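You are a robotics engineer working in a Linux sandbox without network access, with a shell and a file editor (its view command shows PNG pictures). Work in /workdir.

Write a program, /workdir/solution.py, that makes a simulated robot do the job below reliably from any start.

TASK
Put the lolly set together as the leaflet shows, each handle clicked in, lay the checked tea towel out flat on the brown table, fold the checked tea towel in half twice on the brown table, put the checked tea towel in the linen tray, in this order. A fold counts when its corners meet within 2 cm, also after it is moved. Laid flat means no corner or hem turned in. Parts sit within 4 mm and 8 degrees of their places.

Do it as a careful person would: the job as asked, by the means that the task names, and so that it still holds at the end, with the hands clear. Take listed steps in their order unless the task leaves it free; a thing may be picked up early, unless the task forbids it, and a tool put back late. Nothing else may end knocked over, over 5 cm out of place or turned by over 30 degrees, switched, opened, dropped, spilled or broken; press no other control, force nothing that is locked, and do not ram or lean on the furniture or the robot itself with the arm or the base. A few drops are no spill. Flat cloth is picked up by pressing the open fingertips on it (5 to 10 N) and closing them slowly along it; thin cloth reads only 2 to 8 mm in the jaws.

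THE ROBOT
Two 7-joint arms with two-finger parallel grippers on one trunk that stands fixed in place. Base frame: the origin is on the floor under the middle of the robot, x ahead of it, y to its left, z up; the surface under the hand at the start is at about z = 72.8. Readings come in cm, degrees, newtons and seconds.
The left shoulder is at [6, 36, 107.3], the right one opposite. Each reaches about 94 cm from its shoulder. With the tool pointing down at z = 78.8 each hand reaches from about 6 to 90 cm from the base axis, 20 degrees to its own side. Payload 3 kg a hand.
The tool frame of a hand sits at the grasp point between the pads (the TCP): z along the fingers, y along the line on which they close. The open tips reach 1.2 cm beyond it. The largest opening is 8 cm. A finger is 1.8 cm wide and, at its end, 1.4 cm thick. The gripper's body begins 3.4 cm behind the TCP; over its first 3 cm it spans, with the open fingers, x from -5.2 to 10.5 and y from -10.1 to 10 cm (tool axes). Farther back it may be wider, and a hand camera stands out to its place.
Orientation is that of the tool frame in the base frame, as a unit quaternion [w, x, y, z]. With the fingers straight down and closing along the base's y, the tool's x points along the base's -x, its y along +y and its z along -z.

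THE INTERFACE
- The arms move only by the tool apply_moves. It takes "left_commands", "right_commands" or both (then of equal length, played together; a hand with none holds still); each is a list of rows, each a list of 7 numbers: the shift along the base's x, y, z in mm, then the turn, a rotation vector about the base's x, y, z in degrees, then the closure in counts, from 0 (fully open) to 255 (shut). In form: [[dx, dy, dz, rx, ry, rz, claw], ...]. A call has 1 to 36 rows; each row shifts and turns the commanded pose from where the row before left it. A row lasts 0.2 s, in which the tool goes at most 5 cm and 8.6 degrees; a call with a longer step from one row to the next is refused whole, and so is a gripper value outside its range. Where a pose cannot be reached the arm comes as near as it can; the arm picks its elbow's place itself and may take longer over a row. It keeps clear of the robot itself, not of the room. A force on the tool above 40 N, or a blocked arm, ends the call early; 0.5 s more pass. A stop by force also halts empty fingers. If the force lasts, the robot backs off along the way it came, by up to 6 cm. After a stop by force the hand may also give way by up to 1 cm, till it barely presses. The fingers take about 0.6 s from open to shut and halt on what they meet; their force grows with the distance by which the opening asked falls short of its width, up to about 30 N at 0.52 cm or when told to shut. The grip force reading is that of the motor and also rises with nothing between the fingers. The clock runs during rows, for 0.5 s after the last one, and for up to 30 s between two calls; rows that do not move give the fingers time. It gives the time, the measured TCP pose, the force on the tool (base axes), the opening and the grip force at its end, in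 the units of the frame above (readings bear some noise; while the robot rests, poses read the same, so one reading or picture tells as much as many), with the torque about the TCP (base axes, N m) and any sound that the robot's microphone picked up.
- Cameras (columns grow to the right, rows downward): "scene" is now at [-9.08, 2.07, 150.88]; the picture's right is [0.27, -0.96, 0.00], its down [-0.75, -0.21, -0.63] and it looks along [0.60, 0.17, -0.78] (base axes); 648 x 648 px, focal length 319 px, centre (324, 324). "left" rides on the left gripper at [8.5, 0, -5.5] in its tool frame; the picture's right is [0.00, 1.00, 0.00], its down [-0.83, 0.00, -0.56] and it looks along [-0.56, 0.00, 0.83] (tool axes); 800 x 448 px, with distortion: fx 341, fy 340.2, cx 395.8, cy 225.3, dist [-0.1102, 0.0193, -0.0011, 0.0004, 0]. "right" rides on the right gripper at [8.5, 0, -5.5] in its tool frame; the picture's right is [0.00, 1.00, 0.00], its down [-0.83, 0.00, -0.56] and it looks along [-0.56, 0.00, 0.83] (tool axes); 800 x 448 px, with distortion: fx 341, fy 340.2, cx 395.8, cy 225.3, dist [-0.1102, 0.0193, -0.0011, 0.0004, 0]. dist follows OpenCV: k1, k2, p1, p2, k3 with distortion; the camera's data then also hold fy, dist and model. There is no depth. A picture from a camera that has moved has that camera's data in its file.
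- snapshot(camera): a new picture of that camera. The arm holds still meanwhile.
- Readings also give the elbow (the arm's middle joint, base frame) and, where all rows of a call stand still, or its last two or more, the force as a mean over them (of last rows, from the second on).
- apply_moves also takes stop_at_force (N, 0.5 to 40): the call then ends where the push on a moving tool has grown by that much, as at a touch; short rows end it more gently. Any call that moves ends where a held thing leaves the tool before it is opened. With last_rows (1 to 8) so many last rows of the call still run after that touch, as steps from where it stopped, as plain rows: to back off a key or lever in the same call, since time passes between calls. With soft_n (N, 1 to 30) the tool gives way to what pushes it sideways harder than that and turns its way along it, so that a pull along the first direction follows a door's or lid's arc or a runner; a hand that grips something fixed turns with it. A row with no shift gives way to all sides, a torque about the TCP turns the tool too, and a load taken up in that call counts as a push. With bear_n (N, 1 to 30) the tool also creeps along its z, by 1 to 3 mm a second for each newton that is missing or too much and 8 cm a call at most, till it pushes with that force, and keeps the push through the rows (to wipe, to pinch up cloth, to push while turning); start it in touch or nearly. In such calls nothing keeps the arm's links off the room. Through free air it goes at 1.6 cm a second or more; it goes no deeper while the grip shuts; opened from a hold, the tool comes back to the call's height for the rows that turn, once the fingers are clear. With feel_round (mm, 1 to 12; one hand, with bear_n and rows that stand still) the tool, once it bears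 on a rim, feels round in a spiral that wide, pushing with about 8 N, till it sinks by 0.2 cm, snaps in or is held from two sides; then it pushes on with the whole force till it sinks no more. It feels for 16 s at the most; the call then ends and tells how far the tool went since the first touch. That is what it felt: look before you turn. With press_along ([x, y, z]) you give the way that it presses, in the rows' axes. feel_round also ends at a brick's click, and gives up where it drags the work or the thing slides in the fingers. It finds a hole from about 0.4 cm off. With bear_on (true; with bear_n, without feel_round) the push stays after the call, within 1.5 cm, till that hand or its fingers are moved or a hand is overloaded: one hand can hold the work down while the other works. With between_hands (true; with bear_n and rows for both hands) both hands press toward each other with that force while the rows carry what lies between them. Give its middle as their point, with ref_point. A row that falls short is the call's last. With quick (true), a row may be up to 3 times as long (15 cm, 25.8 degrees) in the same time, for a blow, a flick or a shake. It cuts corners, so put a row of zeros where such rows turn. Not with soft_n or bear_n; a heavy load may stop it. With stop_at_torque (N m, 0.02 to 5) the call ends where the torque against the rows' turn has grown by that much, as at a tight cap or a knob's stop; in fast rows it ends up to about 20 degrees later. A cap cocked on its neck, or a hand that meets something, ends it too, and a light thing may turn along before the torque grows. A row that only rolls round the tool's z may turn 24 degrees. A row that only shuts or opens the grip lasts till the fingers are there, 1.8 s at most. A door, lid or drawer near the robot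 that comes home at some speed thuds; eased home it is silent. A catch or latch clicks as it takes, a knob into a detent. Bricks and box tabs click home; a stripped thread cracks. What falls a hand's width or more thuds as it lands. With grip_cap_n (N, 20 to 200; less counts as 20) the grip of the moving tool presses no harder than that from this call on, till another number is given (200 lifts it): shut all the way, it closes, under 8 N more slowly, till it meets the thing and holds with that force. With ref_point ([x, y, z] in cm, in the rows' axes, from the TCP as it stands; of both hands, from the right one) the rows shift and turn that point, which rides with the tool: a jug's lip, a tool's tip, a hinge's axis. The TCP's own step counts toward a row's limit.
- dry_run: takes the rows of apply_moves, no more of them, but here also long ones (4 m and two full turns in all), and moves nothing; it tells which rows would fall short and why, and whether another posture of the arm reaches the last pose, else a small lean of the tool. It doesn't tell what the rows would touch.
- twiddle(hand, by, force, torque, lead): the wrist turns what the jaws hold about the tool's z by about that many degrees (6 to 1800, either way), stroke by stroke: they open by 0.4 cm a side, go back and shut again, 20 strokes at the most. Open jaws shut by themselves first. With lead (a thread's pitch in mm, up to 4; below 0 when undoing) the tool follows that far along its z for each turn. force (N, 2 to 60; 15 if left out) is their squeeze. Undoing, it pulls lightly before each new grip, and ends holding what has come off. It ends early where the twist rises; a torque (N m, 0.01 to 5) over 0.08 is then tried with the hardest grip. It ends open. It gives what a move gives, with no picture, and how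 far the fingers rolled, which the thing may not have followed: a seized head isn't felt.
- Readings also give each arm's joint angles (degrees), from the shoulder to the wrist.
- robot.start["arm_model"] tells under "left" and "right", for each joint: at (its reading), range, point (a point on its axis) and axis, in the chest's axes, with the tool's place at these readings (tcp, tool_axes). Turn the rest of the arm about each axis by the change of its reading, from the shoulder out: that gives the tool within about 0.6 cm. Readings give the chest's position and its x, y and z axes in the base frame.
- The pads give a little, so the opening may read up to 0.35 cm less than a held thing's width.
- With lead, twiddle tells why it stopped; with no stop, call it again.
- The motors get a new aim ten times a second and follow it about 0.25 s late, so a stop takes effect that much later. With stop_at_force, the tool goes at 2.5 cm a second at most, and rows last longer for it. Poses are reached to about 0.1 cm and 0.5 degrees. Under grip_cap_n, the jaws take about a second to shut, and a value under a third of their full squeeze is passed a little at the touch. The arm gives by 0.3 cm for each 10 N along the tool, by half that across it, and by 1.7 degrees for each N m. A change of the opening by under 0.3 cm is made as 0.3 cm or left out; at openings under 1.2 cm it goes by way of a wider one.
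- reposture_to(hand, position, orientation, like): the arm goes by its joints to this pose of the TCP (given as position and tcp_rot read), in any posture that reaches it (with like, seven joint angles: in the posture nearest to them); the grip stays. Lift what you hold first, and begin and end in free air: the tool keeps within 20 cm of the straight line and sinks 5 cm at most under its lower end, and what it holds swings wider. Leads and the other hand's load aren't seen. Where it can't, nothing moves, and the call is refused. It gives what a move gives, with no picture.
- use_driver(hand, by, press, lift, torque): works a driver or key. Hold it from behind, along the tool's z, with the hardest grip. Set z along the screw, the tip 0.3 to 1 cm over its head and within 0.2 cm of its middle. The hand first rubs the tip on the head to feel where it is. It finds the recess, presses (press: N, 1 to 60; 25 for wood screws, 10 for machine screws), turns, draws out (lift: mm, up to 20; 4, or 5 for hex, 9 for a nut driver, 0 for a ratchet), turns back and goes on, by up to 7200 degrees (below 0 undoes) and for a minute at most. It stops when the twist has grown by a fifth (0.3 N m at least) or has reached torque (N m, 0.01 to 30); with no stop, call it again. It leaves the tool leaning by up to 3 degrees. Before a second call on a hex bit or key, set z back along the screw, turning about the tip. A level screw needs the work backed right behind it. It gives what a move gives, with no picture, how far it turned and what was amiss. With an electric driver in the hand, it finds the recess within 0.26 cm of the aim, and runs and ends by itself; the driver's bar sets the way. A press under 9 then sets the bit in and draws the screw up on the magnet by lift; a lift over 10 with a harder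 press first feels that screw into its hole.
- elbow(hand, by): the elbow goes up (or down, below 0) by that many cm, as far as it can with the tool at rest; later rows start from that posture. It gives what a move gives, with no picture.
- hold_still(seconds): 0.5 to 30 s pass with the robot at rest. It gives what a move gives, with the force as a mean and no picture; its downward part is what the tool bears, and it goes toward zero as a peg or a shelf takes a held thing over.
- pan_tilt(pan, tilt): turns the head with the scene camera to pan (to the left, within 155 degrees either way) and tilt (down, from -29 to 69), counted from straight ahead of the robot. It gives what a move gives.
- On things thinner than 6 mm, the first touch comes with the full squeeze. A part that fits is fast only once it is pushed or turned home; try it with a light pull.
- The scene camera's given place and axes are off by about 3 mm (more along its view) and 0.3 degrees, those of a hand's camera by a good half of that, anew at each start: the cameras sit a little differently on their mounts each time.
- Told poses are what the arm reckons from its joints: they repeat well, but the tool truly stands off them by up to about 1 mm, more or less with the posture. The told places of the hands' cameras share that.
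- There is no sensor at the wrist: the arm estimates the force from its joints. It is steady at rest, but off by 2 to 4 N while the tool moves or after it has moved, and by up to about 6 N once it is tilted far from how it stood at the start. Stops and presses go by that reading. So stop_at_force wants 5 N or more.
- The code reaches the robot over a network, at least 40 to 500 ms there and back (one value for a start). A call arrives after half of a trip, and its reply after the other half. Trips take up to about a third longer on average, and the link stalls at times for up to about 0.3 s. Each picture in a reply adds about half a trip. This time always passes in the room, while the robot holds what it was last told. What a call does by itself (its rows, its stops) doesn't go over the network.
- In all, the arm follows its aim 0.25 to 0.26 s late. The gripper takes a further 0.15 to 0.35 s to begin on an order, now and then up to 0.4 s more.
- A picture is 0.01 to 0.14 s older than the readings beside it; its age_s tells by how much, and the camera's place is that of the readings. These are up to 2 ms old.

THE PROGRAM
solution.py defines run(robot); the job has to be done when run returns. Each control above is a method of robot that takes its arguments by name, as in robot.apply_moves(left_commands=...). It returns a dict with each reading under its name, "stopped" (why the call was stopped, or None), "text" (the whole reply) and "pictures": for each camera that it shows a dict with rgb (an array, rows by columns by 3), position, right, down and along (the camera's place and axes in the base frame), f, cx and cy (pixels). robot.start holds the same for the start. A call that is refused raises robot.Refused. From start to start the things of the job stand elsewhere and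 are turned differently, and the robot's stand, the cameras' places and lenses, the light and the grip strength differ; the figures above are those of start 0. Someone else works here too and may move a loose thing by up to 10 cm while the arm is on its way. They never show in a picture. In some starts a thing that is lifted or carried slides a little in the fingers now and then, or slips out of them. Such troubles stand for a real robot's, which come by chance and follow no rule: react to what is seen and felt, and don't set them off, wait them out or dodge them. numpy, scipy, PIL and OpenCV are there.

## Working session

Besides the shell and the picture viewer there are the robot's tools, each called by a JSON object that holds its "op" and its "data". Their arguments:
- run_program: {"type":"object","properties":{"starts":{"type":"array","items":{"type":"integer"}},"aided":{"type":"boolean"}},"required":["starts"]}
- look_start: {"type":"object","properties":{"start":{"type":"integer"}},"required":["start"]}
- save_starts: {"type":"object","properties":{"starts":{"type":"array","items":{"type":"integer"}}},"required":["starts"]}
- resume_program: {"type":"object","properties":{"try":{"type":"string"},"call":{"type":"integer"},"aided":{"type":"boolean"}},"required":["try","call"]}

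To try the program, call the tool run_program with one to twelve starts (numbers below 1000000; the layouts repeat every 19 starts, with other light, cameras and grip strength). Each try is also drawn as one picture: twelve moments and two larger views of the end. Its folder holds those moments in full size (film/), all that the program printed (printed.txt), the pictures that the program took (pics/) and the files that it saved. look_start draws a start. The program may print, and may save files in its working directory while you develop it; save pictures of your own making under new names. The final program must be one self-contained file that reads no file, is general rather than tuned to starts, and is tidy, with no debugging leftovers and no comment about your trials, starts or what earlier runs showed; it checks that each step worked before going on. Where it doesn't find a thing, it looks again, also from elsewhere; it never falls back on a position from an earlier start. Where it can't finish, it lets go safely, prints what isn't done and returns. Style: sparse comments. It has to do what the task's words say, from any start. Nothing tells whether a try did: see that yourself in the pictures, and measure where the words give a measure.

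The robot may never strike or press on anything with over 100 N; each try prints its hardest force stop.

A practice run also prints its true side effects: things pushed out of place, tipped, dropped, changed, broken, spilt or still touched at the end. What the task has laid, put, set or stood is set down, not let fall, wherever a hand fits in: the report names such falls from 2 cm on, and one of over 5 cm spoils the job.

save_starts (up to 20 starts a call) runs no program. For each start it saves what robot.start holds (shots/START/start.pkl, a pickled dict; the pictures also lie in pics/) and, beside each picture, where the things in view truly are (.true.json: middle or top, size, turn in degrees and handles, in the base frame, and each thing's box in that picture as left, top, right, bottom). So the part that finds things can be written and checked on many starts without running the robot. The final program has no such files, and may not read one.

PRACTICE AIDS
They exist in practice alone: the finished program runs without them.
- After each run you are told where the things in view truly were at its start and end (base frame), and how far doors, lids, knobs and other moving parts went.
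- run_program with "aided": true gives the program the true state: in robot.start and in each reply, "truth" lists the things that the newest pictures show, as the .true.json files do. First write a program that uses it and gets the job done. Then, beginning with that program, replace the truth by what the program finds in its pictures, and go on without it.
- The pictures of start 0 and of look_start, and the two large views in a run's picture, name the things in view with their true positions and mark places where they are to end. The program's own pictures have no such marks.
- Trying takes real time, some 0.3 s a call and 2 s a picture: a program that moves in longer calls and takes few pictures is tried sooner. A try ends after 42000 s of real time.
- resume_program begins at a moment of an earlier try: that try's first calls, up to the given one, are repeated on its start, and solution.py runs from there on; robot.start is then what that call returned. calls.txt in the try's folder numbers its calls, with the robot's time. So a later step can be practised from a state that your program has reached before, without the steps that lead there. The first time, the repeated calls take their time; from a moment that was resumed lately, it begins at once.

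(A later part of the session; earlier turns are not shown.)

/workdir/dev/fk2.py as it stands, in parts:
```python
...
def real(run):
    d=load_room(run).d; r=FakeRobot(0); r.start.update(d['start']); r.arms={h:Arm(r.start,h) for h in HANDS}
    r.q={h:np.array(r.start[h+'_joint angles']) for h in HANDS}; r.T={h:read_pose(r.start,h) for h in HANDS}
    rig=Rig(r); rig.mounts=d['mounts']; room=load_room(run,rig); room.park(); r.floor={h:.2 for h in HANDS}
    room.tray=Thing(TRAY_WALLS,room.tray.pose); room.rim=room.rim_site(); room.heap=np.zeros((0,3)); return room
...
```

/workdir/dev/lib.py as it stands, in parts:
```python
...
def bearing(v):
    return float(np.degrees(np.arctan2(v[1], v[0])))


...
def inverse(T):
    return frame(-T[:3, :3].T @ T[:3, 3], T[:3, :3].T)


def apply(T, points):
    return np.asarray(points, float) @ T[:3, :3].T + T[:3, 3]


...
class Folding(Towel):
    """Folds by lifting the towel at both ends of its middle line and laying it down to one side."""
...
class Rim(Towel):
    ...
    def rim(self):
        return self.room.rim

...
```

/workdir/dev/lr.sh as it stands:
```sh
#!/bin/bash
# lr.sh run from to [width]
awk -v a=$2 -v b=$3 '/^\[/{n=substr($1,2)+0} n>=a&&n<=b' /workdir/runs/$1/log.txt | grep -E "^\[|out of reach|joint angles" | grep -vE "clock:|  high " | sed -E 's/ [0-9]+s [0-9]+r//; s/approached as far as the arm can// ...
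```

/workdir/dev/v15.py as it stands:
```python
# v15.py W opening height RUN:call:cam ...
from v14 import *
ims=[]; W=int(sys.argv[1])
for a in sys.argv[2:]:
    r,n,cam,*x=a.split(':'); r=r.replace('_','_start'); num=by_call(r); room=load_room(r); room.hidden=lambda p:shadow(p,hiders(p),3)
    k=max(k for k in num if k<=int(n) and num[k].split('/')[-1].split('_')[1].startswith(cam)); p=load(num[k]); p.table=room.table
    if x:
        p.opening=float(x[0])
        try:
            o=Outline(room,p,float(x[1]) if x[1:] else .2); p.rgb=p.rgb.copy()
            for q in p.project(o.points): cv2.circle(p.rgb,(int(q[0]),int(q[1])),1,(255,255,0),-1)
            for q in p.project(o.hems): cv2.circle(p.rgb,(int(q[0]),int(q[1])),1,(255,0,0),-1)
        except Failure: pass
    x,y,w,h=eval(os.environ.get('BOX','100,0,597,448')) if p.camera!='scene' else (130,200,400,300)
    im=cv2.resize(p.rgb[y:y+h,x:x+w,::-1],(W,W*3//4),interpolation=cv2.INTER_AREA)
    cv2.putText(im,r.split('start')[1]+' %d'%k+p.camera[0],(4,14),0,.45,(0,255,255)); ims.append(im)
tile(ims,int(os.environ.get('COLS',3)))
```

```bash
cd /workdir && python3 dev/sm.py 124 | sed -E 's/ (h|s|t)[0-9]+//g' | cut -c1-420
```

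```text
start119 1367r c626 [-.0 .2 .5 -.2 .0 9.3 .4 8.1] I c661 [.3 .2 .4 -.0 .3 .1 .3 .7] c704 FOLD1[.1 .3 -.2 .3 .4] 0.5 0.9 c758 PACKET[18.5 17.9 26.4 .8] 1.0 c778 FOLD2 1.1 c814 PACKET[18.5 18.2 26.5 1.1] 0.9 c824 SUCCESS 0.9 3906r
   
start124 894r c520 [.2 .3 .5 .8 5.3 9.2 3.8 8.5] I c560 [.1 .1 .1 -.0 3.3 .1 3.8 .4] c569 !T does not come to lie flat 2768r
    c675 c676 !T has not opened out 3662r
    c766 [.5 .3 .9 3.7 .2 8.6 .5 6.1] I MISSED c791 [.3 .7 .5 3.7 .3 9.6 1.4 6.0] c800 !T does not come to lie flat 4480r
   
start125 894r c439 [.1 .1 .4 .5 .1 10.9 .8 11.3] I c474 [.1 .3 .1 .0 .4 .2 .0 .4] c519 FOLD1[.1 .6 .2 .2 .4] 0.8 0.7 c572 PACKET[18.2 18.5 26.5 .8] 1.3 c595 FOLD2 1.5 c636 PACKET[18.3 18.4 26.3 .5] 1.4 c647 SUCCESS 1.5 3216r
   
start126 1500r c609 [.3 .1 .5 .9 .3 6.7 .4 5.4] I c644 [.4 .3 -.1 .2 .0 .0 .3 .9] c657 !a corner of T stands up 2858r
    c732 [.2 .3 .2 1.1 .4 7.8 1.1 8.5] I c767 [.3 .4 .1 .7 .2 .4 .4 .1] c805 FOLD1[.0 .7 .5 .2 .2] 0.9 1.1 c859 PACKET[18.5 18.7 26.8 .3] 1.4 c880 FOLD2 1.4 c918 PACKET[18.2 18.6 26.7 .2] 1.4 c928 SUCCESS 1.4 4506r
   
start127 900r c463 [.0 .2 .6 -.1 .5 8.7 .8 5.8] I c498 [.0 .2 .4 .2 .3 .5 .6 .4] c541 FOLD1[.5 .7 -.1 .1 .3] 0.7 1.3 c595 PACKET[19.0 18.6 26.3 .8] 1.1 c617 FOLD2 1.3 c656 PACKET[19.0 18.4 26.3 .7] 1.3 c667 SUCCESS 1.3 3347r
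   
start128 1073r c504 [.1 -.1 .2 .2 .4 8.9 .7 6.8] I c539 [.4 .4 .3 -.0 .0 .3 .2 .1] c582 FOLD1[-.0 .7 -.1 .4 .7] 1.1 0.8 c634 PACKET[18.3 18.2 26.4 .2] 1.1 c655 FOLD2 1.4 c692 PACKET[18.2 18.4 26.2 .4] 1.1 c702 SUCCESS 1.1 3178r
   
start129 1169r c552 [.3 .2 .4 .6 .5 9.0 .8 15.7] I c586 [.2 .3 .3 .5 .4 .2 .2 .1] c632 FOLD1[-.0 .3 -.4 .5 .4] 0.8 0.8 c684 PACKET[18.5 18.9 26.4 .2] 1.1 c708 FOLD2 1.2 c745 PACKET[18.4 19.0 26.5 -.2] 1.4 c757 SUCCESS 1.4 3677r
   
start130 1548r c754 [-.1 .4 .4 -.1 .1 7.9 .0 8.3] I c789 [.1 .6 .6 .1 .3 .7 .1 .3] c831 FOLD1[-.1 .7 -.2 .1 .5] 1.1 2.1 c886 PACKET[19.7 18.9 26.8 .4] 2.7 c887 !the corners of the folded towel do n 3916r
   
start131 1177r c631 [.1 .4 1.0 1.5 .6 10.1 2.4 10.3] I c668 [.2 .4 .3 .1 .3 .5 .0 .3] c686 !a corner of T stands up 2471r
    c760 [.3 -.2 .0 .5 .0 9.9 .8 9.2] I c796 [.7 .0 .1 .1 .1 .4 .6 .0] c839 FOLD1[-.5 .1 .0 .0 .7] 2.3 5.0 c882 !a side of the folded towel does not  3772r
    c996 [-.1 .1 .3 .4 .0 13.1 1.6 9.5] I c1031 [.1 .5 .2 -.0 .1 .4 .2 .3] c1049 !a corner of T stands up 4933r
   
start132 1185r c537 [1.9 .9 -.1 .5 .2 10.2 3.6 9.0] I c572 [.1 .1 .1 .1 .8 .1 .2 1.9] I c607 [.0 .6 -.0 .1 1.0 .2 .4 1.6] c616 !T does not come to lie flat 2954r
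    c690 [1.6 .2 1.3 .4 3.5 9.8 1.7 13.0] I c724 [1.5 .1 .3 1.5 .7 .6 2.3 9.0] c731 !T does not come to lie flat 3849r
    c808 [2.0 .2 1.7 1.9 1.1 4.4 2.0 11.0] I c844 [.3 .4 -.0 .2 1.2 .5 .8 4.0] c853 !T does not come to lie flat 4648r
    c954 [.3 .2 .9 -.0 2.0 8.3 .0 9.0] I
start48 1021r SHORT c572 !a corner of T stays tucked in 2645r
    c698 [-.1 .4 .1 .2 .5 11.7 .6 13.0] I c734 [.3 .6 .0 .5 .4 1.0 .1 .3] c775 FOLD1[.1 1.3 .1 .4 .3] 1.2 1.4 c830 PACKET[18.4 18.0 26.5 1.2] 1.5 c851 FOLD2 1.7 c889 PACKET[18.8 18.2 26.4 .8] 1.4
start92 556r c256 !a handle has to be put down where th 573r
    c531 [-.2 -.1 .4 1.9 .6 7.5 2.5 12.7] I c566 [.3 .1 .3 .6 .1 .3 .0 .5] c608 FOLD1[.4 .8 -.4 .1 .8] 1.1 1.5 c668 PACKET[19.0 19.3 27.2 .8] 3.8 c669 !the corners of the folded towel do n 3571r
    c693 !the right hand gets no hold of T 3761r
    c813 [-.2 .9 .2 2.5 .2 9.4 2.6 9.8] I MISSED c836 [.4 1.9 .3 1.6 .0 7.4 .1 6.7] c844 !T does not come to lie flat 4850r
   
```

```bash
cd /workdir/runs && grep -H -E "\] (TIP|NUDGE)" 124_start*/log.txt | sed -E 's/124_start([0-9]+)\/log.txt:\[([0-9]+) [^]]*\]/\1 \2/; s/eye.*//' | sort -k5,5n | cut -c1-120
```

```text
128 552 TIP left -0.06 true [0.36 0.21 0.09] 
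48 751 TIP right 0.01 true [ 0.59 -0.52  0.39] 
125 487 TIP left 0.16 true [ 0.44 -0.29  0.06] 
92 578 TIP right 0.17 true [ 0.52  0.15 -0.58] 
126 656 TIP right 0.19 true [ 0.85  0.42 -0.13] 
127 515 TIP right 0.22 true [ 0.4  -0.14  0.33] 
126 776 TIP left 0.25 true [ 0.44 -0.08  0.47] 
129 598 TIP left 0.25 true [ 0.24 -0.04 -0.02] 
92 575 TIP left 0.3 true [0.53 0.38 0.12] 
125 492 TIP right 0.34 true [ 0.23 -0.37  0.66] 
131 1043 TIP left 0.37 true [0.12 0.18 0.29] 
131 680 TIP left 0.39 true [0.02 0.41 0.09] 
131 813 TIP right 0.39 true [0.39 0.18 0.09] 
130 801 TIP right 0.42 true [0.29 0.29 0.34] 
128 556 TIP right 0.44 true [ 0.55 -0.07  0.69] 
131 808 TIP left 0.48 true [0.31 0.08 0.49] 
127 510 TIP left 0.54 true [0.34 0.26 0.03] 
119 675 TIP right 0.55 true [0.89 0.17 0.52] 
129 601 TIP right 0.57 true [ 0.63 -0.42 -0.02] 
48 746 TIP left 0.62 true [ 0.26 -0.01  0.59] 
130 798 TIP left 0.73 true [0.54 0.27 0.04] 
119 672 TIP left 0.74 true [ 0.65 -0.27  0.02] 
126 779 TIP right 0.75 true [ 0.33 -0.61  0.27] 
126 653 TIP left 0.89 true [0.81 0.09 1.17] 
131 1048 TIP right 0.97 true [ 0.46 -0.23  1.29] 
131 685 TIP right 1.35 true [0.63 0.13 1.49] 
```

```bash
cd /workdir && dev/lr.sh 124_start132 530 620 210 | grep -v posture; grep -E "\] (tray|room|slide stand)" runs/124_start132/log.txt | cut -c1-170
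```

```text
[531 1202.8s 2333r] EDGE 21.3,-25.1,36.5 21.8,-24.7,6.7 20.9,25.2,5.7 21.0,25.1,37.4 0.16 tcp [22.  24.5 36.1] [ 22.  -24.5  35.4]
[537 1218.8s 2374r] SHEET 0.82 sides [51.74 26.65 51.82 31.39] at [-7.29  0.72] | -22.2,-25.2,1.1 4.7,-25.6,0.6 5.5,22.6,0.7 -19.1,24.7,2.7 0.78 tcp
[546 1240.2s 2392r] measured 6.6,25.2 5.2,-26.4 -20.0,-27.1 -19.6,27.9 sides [51.63 25.15 55.   26.37] lacks [ 1.72  1.07 -0.33  0.72] | -22.2,-25.2,1.1 4.7,-25.6,0.6 5.5,22.6,0.7 -19.1,24.7,2.7 0.78 tcp
[546 1240.2s 2392r] FLAWS 1.9 0.9 -0.1 0.5 / 0.2 10.2 3.6 9.0
[546 1240.2s 2392r] IRON 1 (0, 0)
[555 1267.2s 2469r] pinch left right w [5.9 5.9] touch [0.71 0.26] lean [(1, 0), (1, 0)] [0.23, 0.23]
[560 1280.0s 2519r]    taut 40.95 [0.3 1.5 1.2 1.4 1.2]
[561 1280.0s 2521r] HUNG -33.7,-24.9,7.1 -27.8,-22.8,34.7 -26.6,20.4,35.9 -30.7,23.2,5.0 0.17 tcp [-27.5  20.5  35.9] [-27.5 -20.5  36. ]
[567 1298.7s 2609r] DOWN [0.96 0.23] [0, 0] -19.6,-26.4,0.9 12.5,-23.1,0.1 13.6,20.4,0.9 -20.6,24.9,0.3 0.92 tcp [12.7 20.3  1. ] [ 12.8 -20.4   0.2]
[572 1312.5s 2644r] SHEET 1.01 sides [51.37 36.38 51.17 33.47] at [-3.63  0.1 ] | -20.7,-26.3,1.0 14.0,-26.8,0.1 13.0,23.3,0.7 -20.0,24.5,0.4 0.96 tcp
[580 1332.7s 2660r] measured 13.1,23.9 14.5,-26.7 -21.0,-26.4 -20.4,24.8 sides [50.64 35.49 51.15 33.5 ] lacks [0.27 0.23 0.27 0.35] | -20.7,-26.3,1.0 14.0,-26.8,0.1 13.0,23.3,0.7 -20.0,24.5,0.4 0.96 tcp
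[580 1332.7s 2660r] FLAWS 0.1 0.1 0.1 0.1 / 0.8 0.1 0.2 1.9
[580 1332.7s 2661r] IRON 1 (0, 0)
[589 1358.3s 2734r] pinch left right w [5.9 5.9] touch [0.83 0.24] lean [(1, 0), (1, 0)] [0.24, 0.26]
[595 1372.8s 2796r]    taut 40.56 [ 0.3  0.3  1.4  1.5  4.5 10.4]
[596 1372.8s 2798r] HUNG -32.5,-26.2,7.4 -26.2,-21.0,34.2 -25.9,20.4,34.2 -30.3,24.1,6.6 0.18 tcp [-27.5  20.3  36.2] [-27.5 -20.3  36. ]
[602 1391.3s 2896r] DOWN [0.81 0.23] [0, 0] -18.3,-26.9,0.6 14.1,-20.8,0.1 14.4,20.7,0.7 -19.7,24.4,0.3 0.9 tcp [12.7 19.   0.8] [ 12.8 -19.1   0.2]
[607 1405.0s 2935r] SHEET 0.99 sides [50.7  35.23 51.75 33.94] at [-2.05  0.46] | -18.2,-26.4,0.9 16.1,-24.7,0.1 13.8,24.7,0.7 -19.6,24.6,0.4 0.95 tcp
[615 1425.3s 2952r] measured 13.6,25.2 16.5,-25.2 -18.7,-26.4 -20.1,24.6 sides [50.45 35.22 50.97 33.78] lacks [-0.11  0.89  0.09  0.36] | -18.2,-26.4,0.9 16.1,-24.7,0.1 13.8,24.7,0.7 -19.6,24.6,0.4 0.95 tcp
[615 1425.3s 2952r] FLAWS 0.0 0.6 -0.0 0.1 / 1.0 0.2 0.4 1.6
[616 1425.3s 2954r] TROUBLE the towel does not come to lie flat -18.2,-26.4,0.9 16.1,-24.7,0.1 13.8,24.7,0.7 -19.6,24.6,0.4 0.95 tcp
[619 1435.3s 2962r] OVER 0.99 [49.34 33.88 50.63 33.78] | -18.2,-26.4,0.9 16.1,-24.7,0.1 13.8,24.7,0.7 -19.6,24.6,0.4 0.95 tcp
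[387 820.6s 1129r] room -0.99
[393 835.6s 1143r] slide stand [ 55.25 -29.36  75.5 ] [ 40.99 -58.9   73.4 ] [31.25  0.13]
[404 861.3s 1182r] room 11.68
[408 869.7s 1188r] tray [66.61 22.26 73.4 ] -5.29 0.98 [([66.6, 22.2, 74.0], -96.0), (None, -96.0)]
```

```bash
cd /workdir/dev && python3 v15.py 560 124_132:572:s 124_132:724:s 124_132:844:s 124_124:520:s 124_124:560:s 124_124:675:s
```

```text
(no output)
```

View /workdir/dev/a.png

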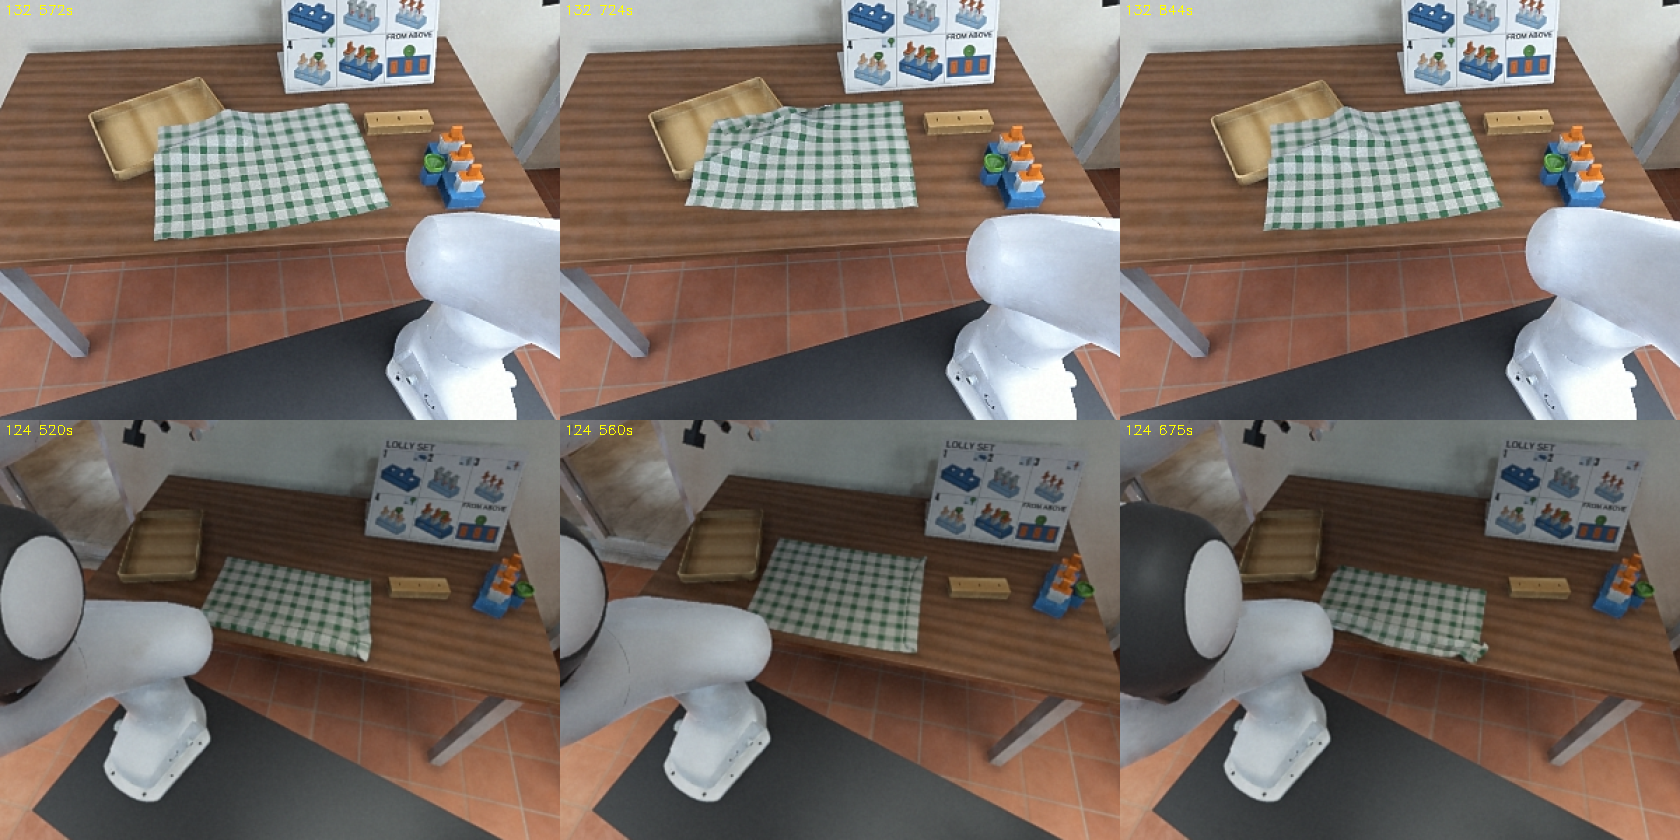

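```bash
cd /workdir && dev/lr.sh 124_start132 408 530 170 | grep -v posture | head -40
```

```text
[408 869.7s 1188r] tray [66.61 22.26 73.4 ] -5.29 0.98 [([66.6, 22.2, 74.0], -96.0), (None, -96.0)]
[420 899.1s 1209r] felt -0.56 -0.71 [37.91 -4.25 73.4 ]
[427 915.5s 1223r] corner left [-4.44 28.06] -30 angle 82 off 1.4 | -3.3,3.6,0.1 8.5,-2.5,0.9 8.3,24.1,0.1 -4.7,28.4,1.9 0.27 tcp
[432 926.7s 1247r]    SPIKE stopped in row 4 (left hand): the force on the tool passed its limit at 40 N (th
[434 933.9s 1278r] pinch left w [5.4] touch [0.63] lean [(0, 20)] [0.73]
[436 941.5s 1316r] hang 52.5 | -2.2,-9.3,20.9 -1.8,5.6,10.7 -0.0,-10.4,40.5 -1.4,-1.9,66.5 0.17 tcp [ 0.1 -4.  66.8]
[442 958.2s 1391r] corner right [-5.16  1.62] 95 angle 141 off 2.1 | 13.8,13.8,0.1 -5.5,1.5,0.5 -4.5,27.4,3.7 -0.8,39.5,30.4 0.33 tcp [ 0.  38.  28.5]
[448 979.9s 1505r] pinch right w [8.] touch [0.18] lean [(0, 0)] [0.4]
[455 999.8s 1596r] hang 60.0 | 0.1,23.8,36.9 -0.6,20.9,67.9 -3.0,21.9,20.6 -3.3,24.7,9.3 0.13 tcp [-0.  22.1 66.2]
[461 1016.5s 1656r] corner left [-3.39  9.73] -74 angle 98 off 1.5 | -0.2,-14.4,6.8 0.0,-20.6,38.0 -3.6,-9.6,0.1 -3.5,10.0,1.6 0.26 tcp [  0.1 -20.   36.1]
[467 1039.5s 1736r] pinch left w [6.8] touch [0.] lean [(0, 0)] [0.21]
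[469 1049.4s 1778r] stretch 42 57.41 2.67 False
[474 1067.1s 1854r] flaps -40 | 3.0,4.4,3.1 6.6,-22.1,9.0 -17.2,11.0,0.1 6.6,30.2,8.9 0.34 tcp [ 6.4 29.6  7. ] [  6.5 -21.4   7. ]
[478 1075.6s 1885r] corner left [-17.07  10.95] -8 angle 94 off 1.1 | 3.0,4.4,2.9 6.6,-22.1,9.0 -17.3,11.1,0.1 6.8,29.7,1.6 0.35 tcp [  6.5 -21.5   7. ]
[484 1091.9s 1955r] pinch left w [6.4] touch [0.01] lean [(0, 0)] [0.16]
[492 1107.5s 2025r]    taut 47.4 [-0.3  1.7  1.   0.7  2.4  1.5  2.6  7. ]
[501 1134.2s 2102r] OVER 0.93 [42.31 34.8  50.76 33.11] | -16.0,-27.8,0.1 17.7,-20.8,0.9 15.5,20.6,0.7 -17.6,23.3,0.4 0.89 tcp
[503 1138.9s 2106r] corner left [-17.49  23.15] -53 angle 94 off 1.1 | -16.0,-27.8,0.1 17.7,-20.8,0.9 15.5,20.6,0.7 -17.6,23.3,0.4 0.89 tcp
[508 1157.2s 2143r]    SPIKE stopped in row 8 (left hand): the force on the tool passed its limit at 40 N (th
[510 1161.0s 2158r] pinch left w [6.8] touch [-0.02] lean [(0, 0)] [0.18]
[512 1163.6s 2169r] corner right [-16.02 -27.61] 46 angle 99 off 1.1 | -16.0,-27.8,0.1 17.7,-20.8,0.9 15.0,20.9,0.7 -16.9,22.3,2.4 0.88 tcp [-16.5  21.8   0.8]
[517 1175.7s 2213r]    SPIKE stopped in row 5 (right hand): the force on the tool passed its limit at 40 N (t
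[519 1180.5s 2233r] pinch right w [6.6] touch [0.03] lean [(0, 0)] [0.23]
[528 1197.4s 2308r]    taut 48.96 [1.2 2.1 3.1 1.4 1.2 0.8 1.4 1.6 1.1]
```

```bash
cd /workdir/dev && python3 v15.py 480 124_132:425:s 124_132:440:s 124_132:455:s 124_132:459:s 124_132:474:s 124_132:501:s
```

```text
(no output)
```

View /workdir/dev/a.png

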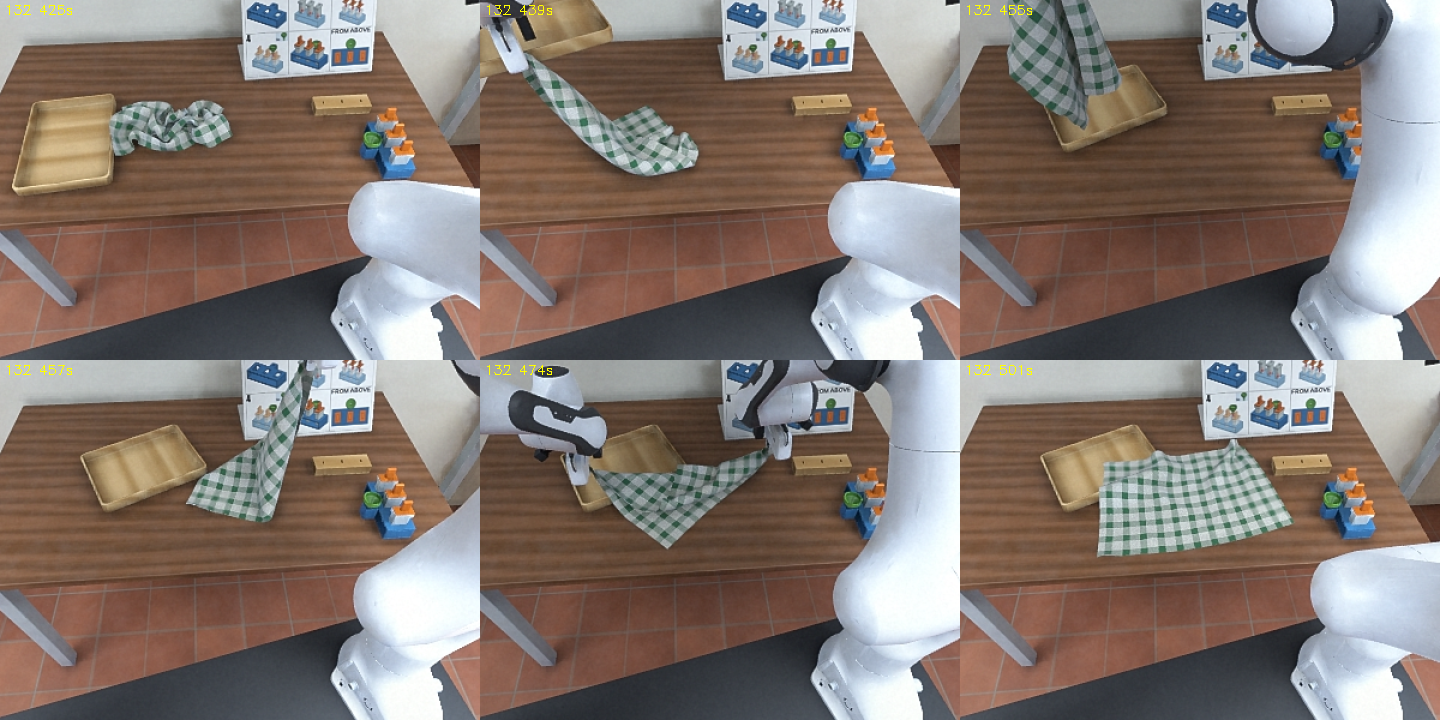

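```bash
cd /workdir && dev/lr.sh 124_start124 450 910 175 | grep -v -E "posture|SPIKE|measured|HUNG|DOWN|IRON" | sed -E 's/ [0-9.]+s [0-9]+r\]/]/' | head -70
```

```text
[454] OVER 0.80 [44.31 34.33 45.13 31.96] | -13.7,-15.4,0.0 16.6,-21.0,2.7 14.3,22.4,1.8 -11.8,24.9,0.0 0.77 tcp
[456] corner left [-11.54  24.94] -37 angle 95 off 2.1 | -13.7,-15.4,0.0 16.6,-21.0,2.7 14.3,22.4,1.8 -11.8,24.9,0.0 0.77 tcp
[462] pinch left w [6.6] touch [0.01] lean [(0, 0)] [0.19]
[466] corner right [-14.15 -20.37] 56 angle 100 off 1.0 | -13.7,-15.4,0.0 16.6,-21.0,2.7 13.2,22.7,1.7 -10.6,23.9,2.2 0.76 tcp [-10.5  23.7   0.6]
[472] pinch right w [7.] touch [-0.02] lean [(0, 0)] [0.35]
[477]    taut 43.89 [0.4 1.1 1.4 0.9 5.3]
[486] OVER 0.87 [40.45 35.49 46.71 37.39] | 19.6,-14.4,3.1 -12.3,-22.3,0.2 -14.9,22.1,1.0 19.9,21.6,0.4 0.86 tcp
[488] corner left [-14.93  21.99] -32 angle 106 off 3.9 | 19.6,-14.4,3.1 -12.3,-22.3,0.2 -14.9,22.1,1.0 19.9,21.6,0.4 0.86 tcp
[494] pinch left w [7.2] touch [0.03] lean [(24, 0)] [0.3]
[496] corner right [-12.4  -24.37] 64 angle 100 off 1.1 | 19.6,-14.4,3.1 -12.6,-21.8,0.2 -13.2,20.0,2.2 19.3,22.1,0.1 0.83 tcp [-13.9  20.9   1.1]
[502] pinch right w [6.8] touch [-0.06] lean [(0, 0)] [0.35]
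[511]    taut 48.69 [-0.9  0.6  0.9  0.9  1.3  1.1  2.   2.5  6. ]
[514] EDGE 25.5,-16.2,7.2 21.8,-23.1,38.4 22.3,23.4,36.9 25.3,20.3,2.4 0.09 tcp [22.  23.8 35.4] [ 22.  -24.   36.5]
[520] SHEET 0.66 sides [45.41 26.18 47.09 28.28] at [-6.63 -1.07] | 5.9,-17.5,0.2 -19.8,-20.8,1.2 -18.4,22.1,2.9 8.3,22.1,0.2 0.68 tcp
[527] FLAWS 0.2 0.3 0.5 0.8 / 5.3 9.2 3.8 8.5
[537] pinch left right w [5.9 5.9] touch [0.25 0.22] lean [(1, 0), (1, 0)] [0.27, 0.24]
[546]    taut 41.0 [-0.5  0.9  1.7  0.8  2.   1.   0.9 -0.5 -0.1]
[560] SHEET 0.90 sides [48.28 35.43 47.36 36.92] at [-2.59  2.72] | 16.1,-19.5,1.1 -18.0,-18.0,0.3 -18.4,27.0,0.9 16.4,27.3,0.1 0.92 tcp
[568] FLAWS 0.1 0.1 0.1 -0.0 / 3.3 0.1 3.8 0.4
[569] TROUBLE the towel does not come to lie flat 16.1,-19.5,1.1 -18.0,-18.0,0.3 -18.4,27.0,0.9 16.4,27.3,0.1 0.92 tcp
[573] OVER 0.90 [48.09 35.84 46.79 36.57] | 16.1,-19.5,1.1 -18.0,-18.0,0.3 -18.4,27.0,0.9 16.4,27.3,0.1 0.92 tcp
[575] corner left [-18.25  27.06] -37 angle 96 off 3.2 | 16.1,-19.5,1.1 -18.0,-18.0,0.3 -18.4,27.0,0.9 16.4,27.3,0.1 0.92 tcp
[581] pinch left w [6.8] touch [0.] lean [(12, 0)] [0.19]
[585] corner right [-18.54 -19.82] 61 angle 101 off 0.9 | 16.0,-19.2,1.0 -18.3,-17.7,0.4 -17.6,26.1,2.4 16.4,27.3,0.2 0.91 tcp [-17.3  25.8   0.8]
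[591] pinch right w [7.] touch [0.01] lean [(0, 0)] [0.3]
[599]    taut 47.35 [-0.8  0.3  0.6  0.2 -0.6  1.4  3.1  8.6]
[609] OVER 0.89 [46.32 35.51 44.95 36.94] | -15.2,-17.4,0.0 18.5,-21.0,1.4 17.1,23.6,0.0 -18.6,22.3,0.0 0.9 tcp
[611] corner left [-18.53  22.16] -26 angle 94 off 1.9 | -15.2,-17.4,0.0 18.5,-21.0,1.4 17.1,23.6,0.0 -18.6,22.3,0.0 0.9 tcp
[617] pinch left w [6.4] touch [0.] lean [(35, 0)] [0.19]
[620] corner right [-15.96 -21.95] 63 angle 104 off 1.3 | -15.6,-17.0,0.0 18.2,-21.0,1.4 17.1,24.1,0.0 -17.6,21.0,0.7 0.88 tcp [-17.5  21.    1.2]
[626] pinch right w [7.2] touch [0.] lean [(0, 0)] [0.27]
[631]    taut 43.69 [0.5 0.9 0.7 4.4 9.9]
[640] OVER 0.84 [41.43 32.6  46.86 37.38] | 14.8,-21.2,0.2 -12.4,-21.6,0.2 -16.0,23.3,0.8 17.5,21.2,2.6 0.82 tcp
[642] corner left [-15.92  23.19] -30 angle 90 off 2.4 | 14.8,-21.2,0.2 -12.4,-21.6,0.2 -16.0,23.3,0.8 17.5,21.2,2.6 0.82 tcp
[648] pinch left w [6.4] touch [-0.01] lean [(24, 0)] [0.19]
[650] corner right [-12.11 -23.8 ] 70 angle 96 off 0.9 | 14.8,-21.3,0.2 -12.4,-21.6,0.2 -15.3,22.6,1.2 17.4,21.2,2.6 0.81 tcp [-14.7  22.1   0.9]
[657] pinch right w [6.6] touch [-0.01] lean [(0, 0)] [0.3]
[665]    taut 47.49 [-0.7  1.2  0.9  0.3 -0.3  0.7  1.9  4.7]
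[668] EDGE 25.3,-14.7,8.3 21.9,-23.1,37.4 21.4,23.9,35.2 27.5,20.9,6.2 0.1 tcp [22.  23.4 35.4] [ 22.1 -23.5  36.5]
[675] SHEET 0.57 sides [46.2  24.81 45.93 25.13] at [-9.79  0.95] | 3.1,-16.6,0.2 -17.3,-20.2,2.5 -17.6,23.4,1.1 1.6,23.0,2.7 0.62 tcp
[676] TROUBLE the towel has not opened out 3.1,-16.6,0.2 -17.3,-20.2,2.5 -17.6,23.4,1.1 1.6,23.0,2.7 0.62 tcp
[680] corner left [  3.14 -21.58] 149 angle 93 off 0.8 | 3.1,-16.6,0.2 -17.3,-20.2,2.5 -17.6,23.4,1.1 1.6,23.0,2.7 0.62 tcp
[686] pinch left w [6.4] touch [0.03] lean [(0, 0)] [0.22]
[688] hang 60.5 | -3.2,-24.6,68.9 2.8,-28.8,35.8 -9.0,-24.1,10.5 -2.3,-21.3,23.7 0.1 tcp [ -0.  -22.   65.9]
[695] corner right [ -5.46 -12.37] 119 angle 91 off 0.4 | -2.8,17.0,38.9 3.6,14.4,6.3 -5.6,-13.2,1.5 -2.2,16.3,2.5 0.18 tcp [ 0.  19.8 36.5]
[701] pinch right w [6.6] touch [-0.01] lean [(0, 0)] [0.32]
[703] stretch 42 57.36 1.19 False
[708] flaps -36 | 13.2,20.6,8.9 -14.5,4.6,0.0 10.0,-29.4,10.0 -12.8,-13.2,2.3 0.47 tcp [10.  21.5  7.1] [ 10.1 -29.4   7. ]
[712] corner right [-12.73 -12.16] 16 angle 123 off 3.4 | 13.1,20.6,8.9 -14.5,4.6,0.0 12.8,-31.8,1.2 -12.8,-13.1,2.3 0.5 tcp [10.  21.5  7.1]
[718] pinch right w [8.] touch [0.13] lean [(0, 0)] [0.3]
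[721]    taut 41.45 [0.1 2.6 5.6]
[731] OVER 0.90 [42.79 32.11 50.29 35.79] | 19.7,22.9,0.0 -14.7,23.8,0.0 -12.4,-26.8,0.5 18.2,-20.7,2.5 0.89 tcp
[733] corner left [-14.34  23.77] -36 angle 99 off 3.2 | 19.7,22.9,0.0 -14.7,23.8,0.0 -12.4,-26.8,0.5 18.2,-20.7,2.5 0.89 tcp
[740] pinch left w [7.] touch [0.] lean [(0, 0)] [0.19]
[742] corner right [-12.13 -26.57] 68 angle 98 off 0.8 | 19.0,24.0,0.0 -13.9,23.0,2.3 -12.4,-26.8,0.5 18.2,-20.7,2.5 0.89 tcp [-13.5  22.5   0.8]
[748] pinch right w [7.2] touch [-0.04] lean [(0, 0)] [0.27]
[757]    taut 49.03 [-0.3  0.4  0.7  0.9  1.3  0.9  0.8  1.   0.9]
[760] EDGE 20.1,23.4,4.0 21.4,25.1,36.9 20.6,-25.2,37.1 23.4,-25.9,6.4 0.17 tcp [22.  24.6 35.4] [ 21.9 -24.5  36.4]
[766] SHEET 0.71 sides [50.62 26.8  51.74 29.37] at [-8.28 -0.12] | 6.6,25.6,0.2 -10.7,18.8,2.0 -19.6,-25.2,1.4 5.2,-25.3,0.0 0.77 tcp
[773] FLAWS 0.5 0.3 0.9 3.7 / 0.2 8.6 0.5 6.1
[783] pinch left right w [5.9 5.9] touch [0.28 0.21] lean [(1, 0), (1, 0)] [0.27, 0.05]
[784] MISSED
[791] SHEET 0.70 sides [51.02 26.94 51.76 29.02] at [-8.21  1.84] | 6.8,28.1,0.0 -10.1,20.3,2.0 -19.5,-23.9,0.8 5.9,-22.5,0.1 0.77 tcp
[799] FLAWS 0.3 0.7 0.5 3.7 / 0.3 9.6 1.4 6.0
[800] TROUBLE the towel does not come to lie flat 6.8,28.1,0.0 -10.1,20.3,2.0 -19.5,-23.9,0.8 5.9,-22.5,0.1 0.77 tcp
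[809] corner right [-19.33 -23.55] 69 angle 88 off 0.4 | 6.8,28.1,0.0 -10.1,20.3,2.0 -19.5,-23.9,0.8 5.9,-22.5,0.1 0.77 tcp
[815] pinch right w [6.8] touch [-0.02] lean [(0, 0)] [0.3]
[817] hang 54.0 | 3.5,1.8,14.1 -2.5,-4.9,23.9 0.0,-4.8,66.9 -4.1,2.0,46.7 0.09 tcp [ 0.  -3.9 67.2]
[822] corner left [ 7.12 -7.25] -97 angle 100 off 1.7 | 7.3,-7.2,0.0 -0.4,-29.0,1.2 0.0,-46.8,30.3 -4.8,-37.7,8.9 0.29 tcp [  0.1 -46.   30.1]
[828] pinch left w [6.8] touch [0.02] lean [(0, 0)] [0.24]
```

```bash
cd /workdir && dev/lr.sh 124_start131 796 884 200 | grep -v -E "posture|SPIKE|measured|HUNG|DOWN|IRON|round|pressed" | sed -E 's/ [0-9.]+s [0-9]+r\]/]/' | head -20;  dev/lr.sh 124_start130 789 887 200 | grep -v -E "posture|SPIKE|measured|HUNG|DOWN|IRON|round|pressed|TIP|FLAWS" | sed -E 's/ [0-9.]+s [0-9]+r\]/]/' | head -24
```

```text
[796] SHEET 0.99 sides [50.81 35.77 50.8  35.37] at [-1.1   0.09] | 17.4,26.1,0.1 -17.8,25.7,0.1 -17.9,-25.2,0.5 17.4,-24.8,0.9 0.99 tcp
[804] FLAWS 0.7 0.0 0.1 0.1 / 0.1 0.4 0.6 0.0
[808] TIP left 0.48 true [0.31 0.08 0.49] eye [-3.9  24.66 12.61]
[813] TIP right 0.39 true [0.39 0.18 0.09] eye [  3.86 -24.69  12.63]
[813] fold options [np.float64(0.608998401592338)]
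[813] place [ 7.93 -7.31] -60
[823] pinch left right w [5.9 5.9] touch [0.22 0.19] lean [(0, 0), (6, 0)] [0.26, 0.26]
[826] up 1 7.1,29.4,3.7 -23.6,12.4,3.4 -25.6,11.4,5.9 5.6,27.8,3.4 03:2.2(-1.5,-1.6,-0.3) 12:3.3(-2.0,-1.0,2.5) [0.26, 0.26]
[839] FOLD1 [-0.5   0.05  0.01] [0.04 0.68] | 11.5,21.5,0.1 -19.1,3.5,0.1 -18.9,-1.5,0.1 9.9,20.0,0.1 03:2.3(-1.7,-1.6,0.0) 12:5.0(0.1,-5.0,0.0) [6.0, 5.95]
[842] below [-19.28   3.26  -6.94 -18.46] | 11.5,21.5,0.1 -19.1,3.5,0.1 -18.9,-1.5,0.1 9.9,20.0,0.1 03:2.3(-1.7,-1.6,0.0) 12:5.0(0.1,-5.0,0.0) [0.0, 0.0]
[848] SMOOTHED 11.5,21.5,0.1 -19.1,3.5,0.1 -18.9,-1.5,0.1 9.9,20.0,0.1 03:2.3(-1.7,-1.6,0.0) 12:5.0(0.1,-5.0,0.0) [0.0, 0.0]
[855] at rim 9.9,4.5,0.1 -24.9,2.5,-1.3 -25.4,-1.8,-3.5 7.7,3.9,0.1 03:2.2(-2.1,-0.6,0.0) 12:4.9(-0.6,-4.4,-2.2) [0.0, 0.0]
[865] under 40 40 9.9,4.5,0.1 -24.9,2.5,-1.3 -25.4,-1.8,-3.5 7.7,3.9,0.1 03:2.2(-2.1,-0.6,0.0) 12:4.9(-0.6,-4.4,-2.2) [7.99, 7.99]
[869] shut 9.4,4.3,0.1 -25.1,2.2,2.8 -26.4,-2.1,-3.2 7.3,3.9,0.1 03:2.2(-2.1,-0.5,0.0) 12:7.5(-1.3,-4.3,-6.0) [0.19, 0.48]
[881] below [-19.2   3.2 -19.6 -26.4] | -18.9,2.9,0.7 -9.6,2.4,13.1 -7.6,-29.5,0.1 -23.3,-14.3,-0.2 [0.19, 0.38]
[882] TROUBLE a side of the folded towel does not lie straight -18.9,2.9,0.7 -9.6,2.4,13.1 -7.6,-29.5,0.1 -23.3,-14.3,-0.2 0.34 tcp [-8.2  0.2 10.5] [ -8.3 -20.9  10.4]
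[789] SHEET 0.97 sides [50.8  34.15 50.58 35.51] at [-5.6  -1.01] | -22.3,25.4,0.3 13.0,25.2,0.6 13.4,-25.5,0.0 -21.1,-25.9,0.0 0.99 tcp
[801] fold options [np.float64(21.177292855284854)]
[801] place [6.68 3.08] -9
[809] pinch right w [5.9] touch [0.18] lean [(0, 0)] [0.25]
[810] ASIDE 35.21
[816] pinch left w [5.9] touch [0.18] lean [(24, 0)] [0.25]
[820] up 1 -28.5,-9.8,3.6 -21.6,24.3,3.9 -19.8,25.0,4.1 -28.5,-8.6,3.3 03:1.3(0.1,1.2,-0.3) 12:1.9(1.7,0.7,0.2) [0.27, 0.27]
[831] FOLD1 [-0.06  0.74 -0.22] [0.15 0.54] | -19.0,-11.0,0.3 -12.6,24.0,0.7 -10.8,24.8,0.0 -18.4,-10.1,0.2 03:1.1(0.6,1.0,-0.1) 12:2.1(1.8,0.8,-0.7) [6.04, 5.97]
[831] LEANS [-20, 10]
[838] below [-18.97 -11.12   5.91 -15.31] | -19.0,-11.0,0.3 -12.6,24.0,0.7 -10.8,24.8,0.0 -18.4,-10.1,0.2 03:1.1(0.6,1.0,-0.1) 12:2.1(1.8,0.8,-0.7) [0.0, 0.0]
[844] SMOOTHED -19.0,-11.0,0.3 -12.6,24.0,0.7 -10.8,24.8,0.0 -18.4,-10.1,0.2 03:1.1(0.6,1.0,-0.1) 12:2.1(1.8,0.8,-0.7) [0.0, 0.0]
[852] at rim -26.6,7.0,0.1 2.8,8.7,0.8 4.1,7.4,0.0 -25.5,6.2,0.1 03:1.3(1.1,-0.8,0.0) 12:2.1(1.4,-1.4,-0.8) [0.0, 0.0]
[861] under 40 40 -26.6,7.0,0.1 2.8,8.7,0.8 4.1,7.4,0.0 -25.5,6.2,0.1 03:1.3(1.1,-0.8,0.0) 12:2.1(1.4,-1.4,-0.8) [8.0, 8.0]
[865] shut -26.6,6.5,2.9 2.8,8.2,0.8 4.1,6.9,0.0 -25.6,5.9,1.6 03:1.8(1.1,-0.6,-1.3) 12:2.0(1.2,-1.3,-0.8) [0.29, 0.32]
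[874] below [-20.34   6.28 -25.37 -18.85] | -11.1,4.3,13.3 -20.6,6.4,0.0 -22.6,4.5,0.1 -10.6,3.6,11.8 03:1.7(0.6,-0.6,-1.5) 12:2.8(-2.0,-1.9,0.1) [0.27, 0.29]
[877] below [-21.95   6.92 -25.14 -18.69] | -17.3,5.3,7.4 -20.6,6.4,0.0 -22.6,4.5,0.1 -16.7,4.8,5.9 max 9.1 [0.27, 0.29]
[880] below [-22.94   7.01 -24.89 -18.84] | -20.3,6.3,4.5 -21.4,6.6,0.0 -23.3,4.7,0.0 -19.7,5.8,3.0 max 5.7 [0.29, 0.29]
[882] down -20.2,6.3,4.4 -21.2,6.6,0.0 -23.1,4.8,0.0 -19.6,5.8,2.9 max 5.5 [0.29, 0.29]
[884] let go -20.2,6.3,4.4 -21.2,6.6,0.0 -23.1,4.8,0.0 -19.6,5.8,2.9 max 5.5 [3.97, 4.03]
[886] PACKET [19.74 18.89] 26.8 0.4 | -21.9,6.7,0.8 -21.4,6.6,0.0 -23.3,4.7,0.1 -21.3,6.3,0.4 max 2.7 [3.97, 4.03]
[887] TROUBLE the corners of the folded towel do not meet -22.4,6.7,0.8 -21.8,6.7,0.0 -23.8,4.8,0.1 -21.7,6.4,0.4 0.27 tcp
```

```bash
cd /workdir/dev && cat > t59.py <<'EOF'
from m27 import *
import glob
for d in sorted(glob.glob('/workdir/runs/*_start*')):
    run=d.split('/')[-1]; n=int(run.split('start')[1])
    if n%19!=16 or not glob.glob(d+'/room*.pkl') or int(run.split('_')[0])<90: continue
    try: room=real(run)
    except Exception as e: print(run,e); continue
    F=Folding(room); T=inverse(room.table.pose)
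    print(run,'rim',room.rim[:2,3],round(bearing(room.rim[:3,0])),'site',F.site[:2,3],round(bearing(F.site[:3,0])),'near',round(F.near-F.edge,1),*[(t.shape.name,apply(inverse(room.rim),t.middle)[:2].round()) for t in (room.tray,room.block,room.stand)])
EOF
OMP_NUM_THREADS=1 python3 t59.py; python3 v15.py 700 124_130:789:s 124_130:831:s;  grep -E "\] (place|FOLD1|PACKET|pinch left right|pinch right left)" ../runs/117_start73/log.txt | cut -c1-150
```

```text
098_start16 rim [39.27  0.03] -14 site [66.47  2.72] -8 near 4.8 ('tray', array([26., 49.])) ('block', array([ 31., -25.])) ('stand', array([ 13., -38.]))
099_start16 rim [37.79 -5.79] -14 site [67.93  6.48] -5 near -0.7 ('tray', array([26., 55.])) ('block', array([ 31., -18.])) ('stand', array([ 21., -13.]))
106_start35 rim [41.54  2.21] -15 site [70.3   4.46] -6 near 2.8 ('tray', array([25., 48.])) ('block', array([ 30., -26.])) ('stand', array([ 13., -40.]))
115_start54 rim [41.71  5.6 ] -14 site [70.6   6.83] -5 near -0.7 ('tray', array([27., 45.])) ('block', array([ 33., -33.])) ('stand', array([ 20., -26.]))
117_start73 rim [41.2  -2.53] -14 site [68.28  1.75] -8 near 4.3 ('tray', array([25., 52.])) ('block', array([ 31., -25.])) ('stand', array([ 18., -36.]))
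118_start92 rim [46.37  0.91] -15 site [73.71  5.61] -6 near 0.6 ('tray', array([26., 53.])) ('block', array([ 32., -25.])) ('stand', array([ 20., -36.]))
119_start92 rim [46.62  1.88] -15 site [73.23  5.74] -6 near 0.4 ('tray', array([26., 52.])) ('block', array([ 32., -26.])) ('stand', array([ 20., -37.]))
123_start92 rim [46.62  1.88] -15 site [73.23  5.74] -6 near 0.4 ('tray', array([26., 52.])) ('block', array([ 32., -26.])) ('stand', array([ 20., -37.]))
124_start130 rim [46.18  4.07] -15 site [72.88  6.35] -6 near -0.7 ('tray', array([25., 49.])) ('block', array([ 31., -25.])) ('stand', array([ 18., -39.]))
124_start92 rim [46.62  1.88] -15 site [73.71  5.61] -6 near 0.6 ('tray', array([26., 52.])) ('block', array([ 32., -26.])) ('stand', array([ 20., -37.]))
[581 1375.5s 2177r] pinch left right w [5.9 5.9] touch [0.21 0.27] lean [(1, 0), (1, 0)] [0.25, 0.25]
[606 1437.4s 2317r] place [-4.36  1.88] 84
[616 1485.2s 2385r] pinch left right w [5.9 5.9] touch [0.18 0.21] lean [(12, 0), (24, 0)] [0.25, 0.3]
[634 1534.0s 2473r] FOLD1 [-0.25  0.83 -0.05] [0.27 0.43] | -25.2,-18.8,0.1 10.3,-22.2,0.1 11.0,-23.2,0.2 -24.5,-19.2,0.1 03:0.9(0.8,-0.4,0.0) 12:1.2(
[681 1629.1s 2681r] PACKET [18.1  18.67] 26.3 | -25.3,-20.7,0.5 -24.5,-20.5,0.2 -24.8,-21.2,0.1 -24.6,-21.2,0.6 max 0.9 [4.03, 4.0]
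[738 1754.6s 2924r] PACKET [17.01 16.48] 26.1 | -2.7,7.3,1.2 -2.3,7.9,1.1 -3.1,7.4,0.7 -1.2,6.5,1.2 max 2.1 [3.95, 4.0]
[937 2292.1s 4450r] pinch left right w [5.9 5.9] touch [0.29 0.25] lean [(1, 0), (1, 0)] [0.25, 0.25]
[962 2354.2s 4629r] place [-4.01  2.19] 81
[971 2423.9s 4732r] pinch left right w [5.9 5.9] touch [0.18 0.21] lean [(12, 0), (24, 0)] [0.25, 0.25]
[989 2473.3s 4813r] FOLD1 [0.46 1.29 0.11] [0.73 0.59] | -24.3,-17.4,1.5 10.5,-22.7,0.1 11.6,-20.2,0.1 -23.9,-17.7,0.1 03:1.5(0.4,-0.3,-1.4) 12:2.8(1.
```

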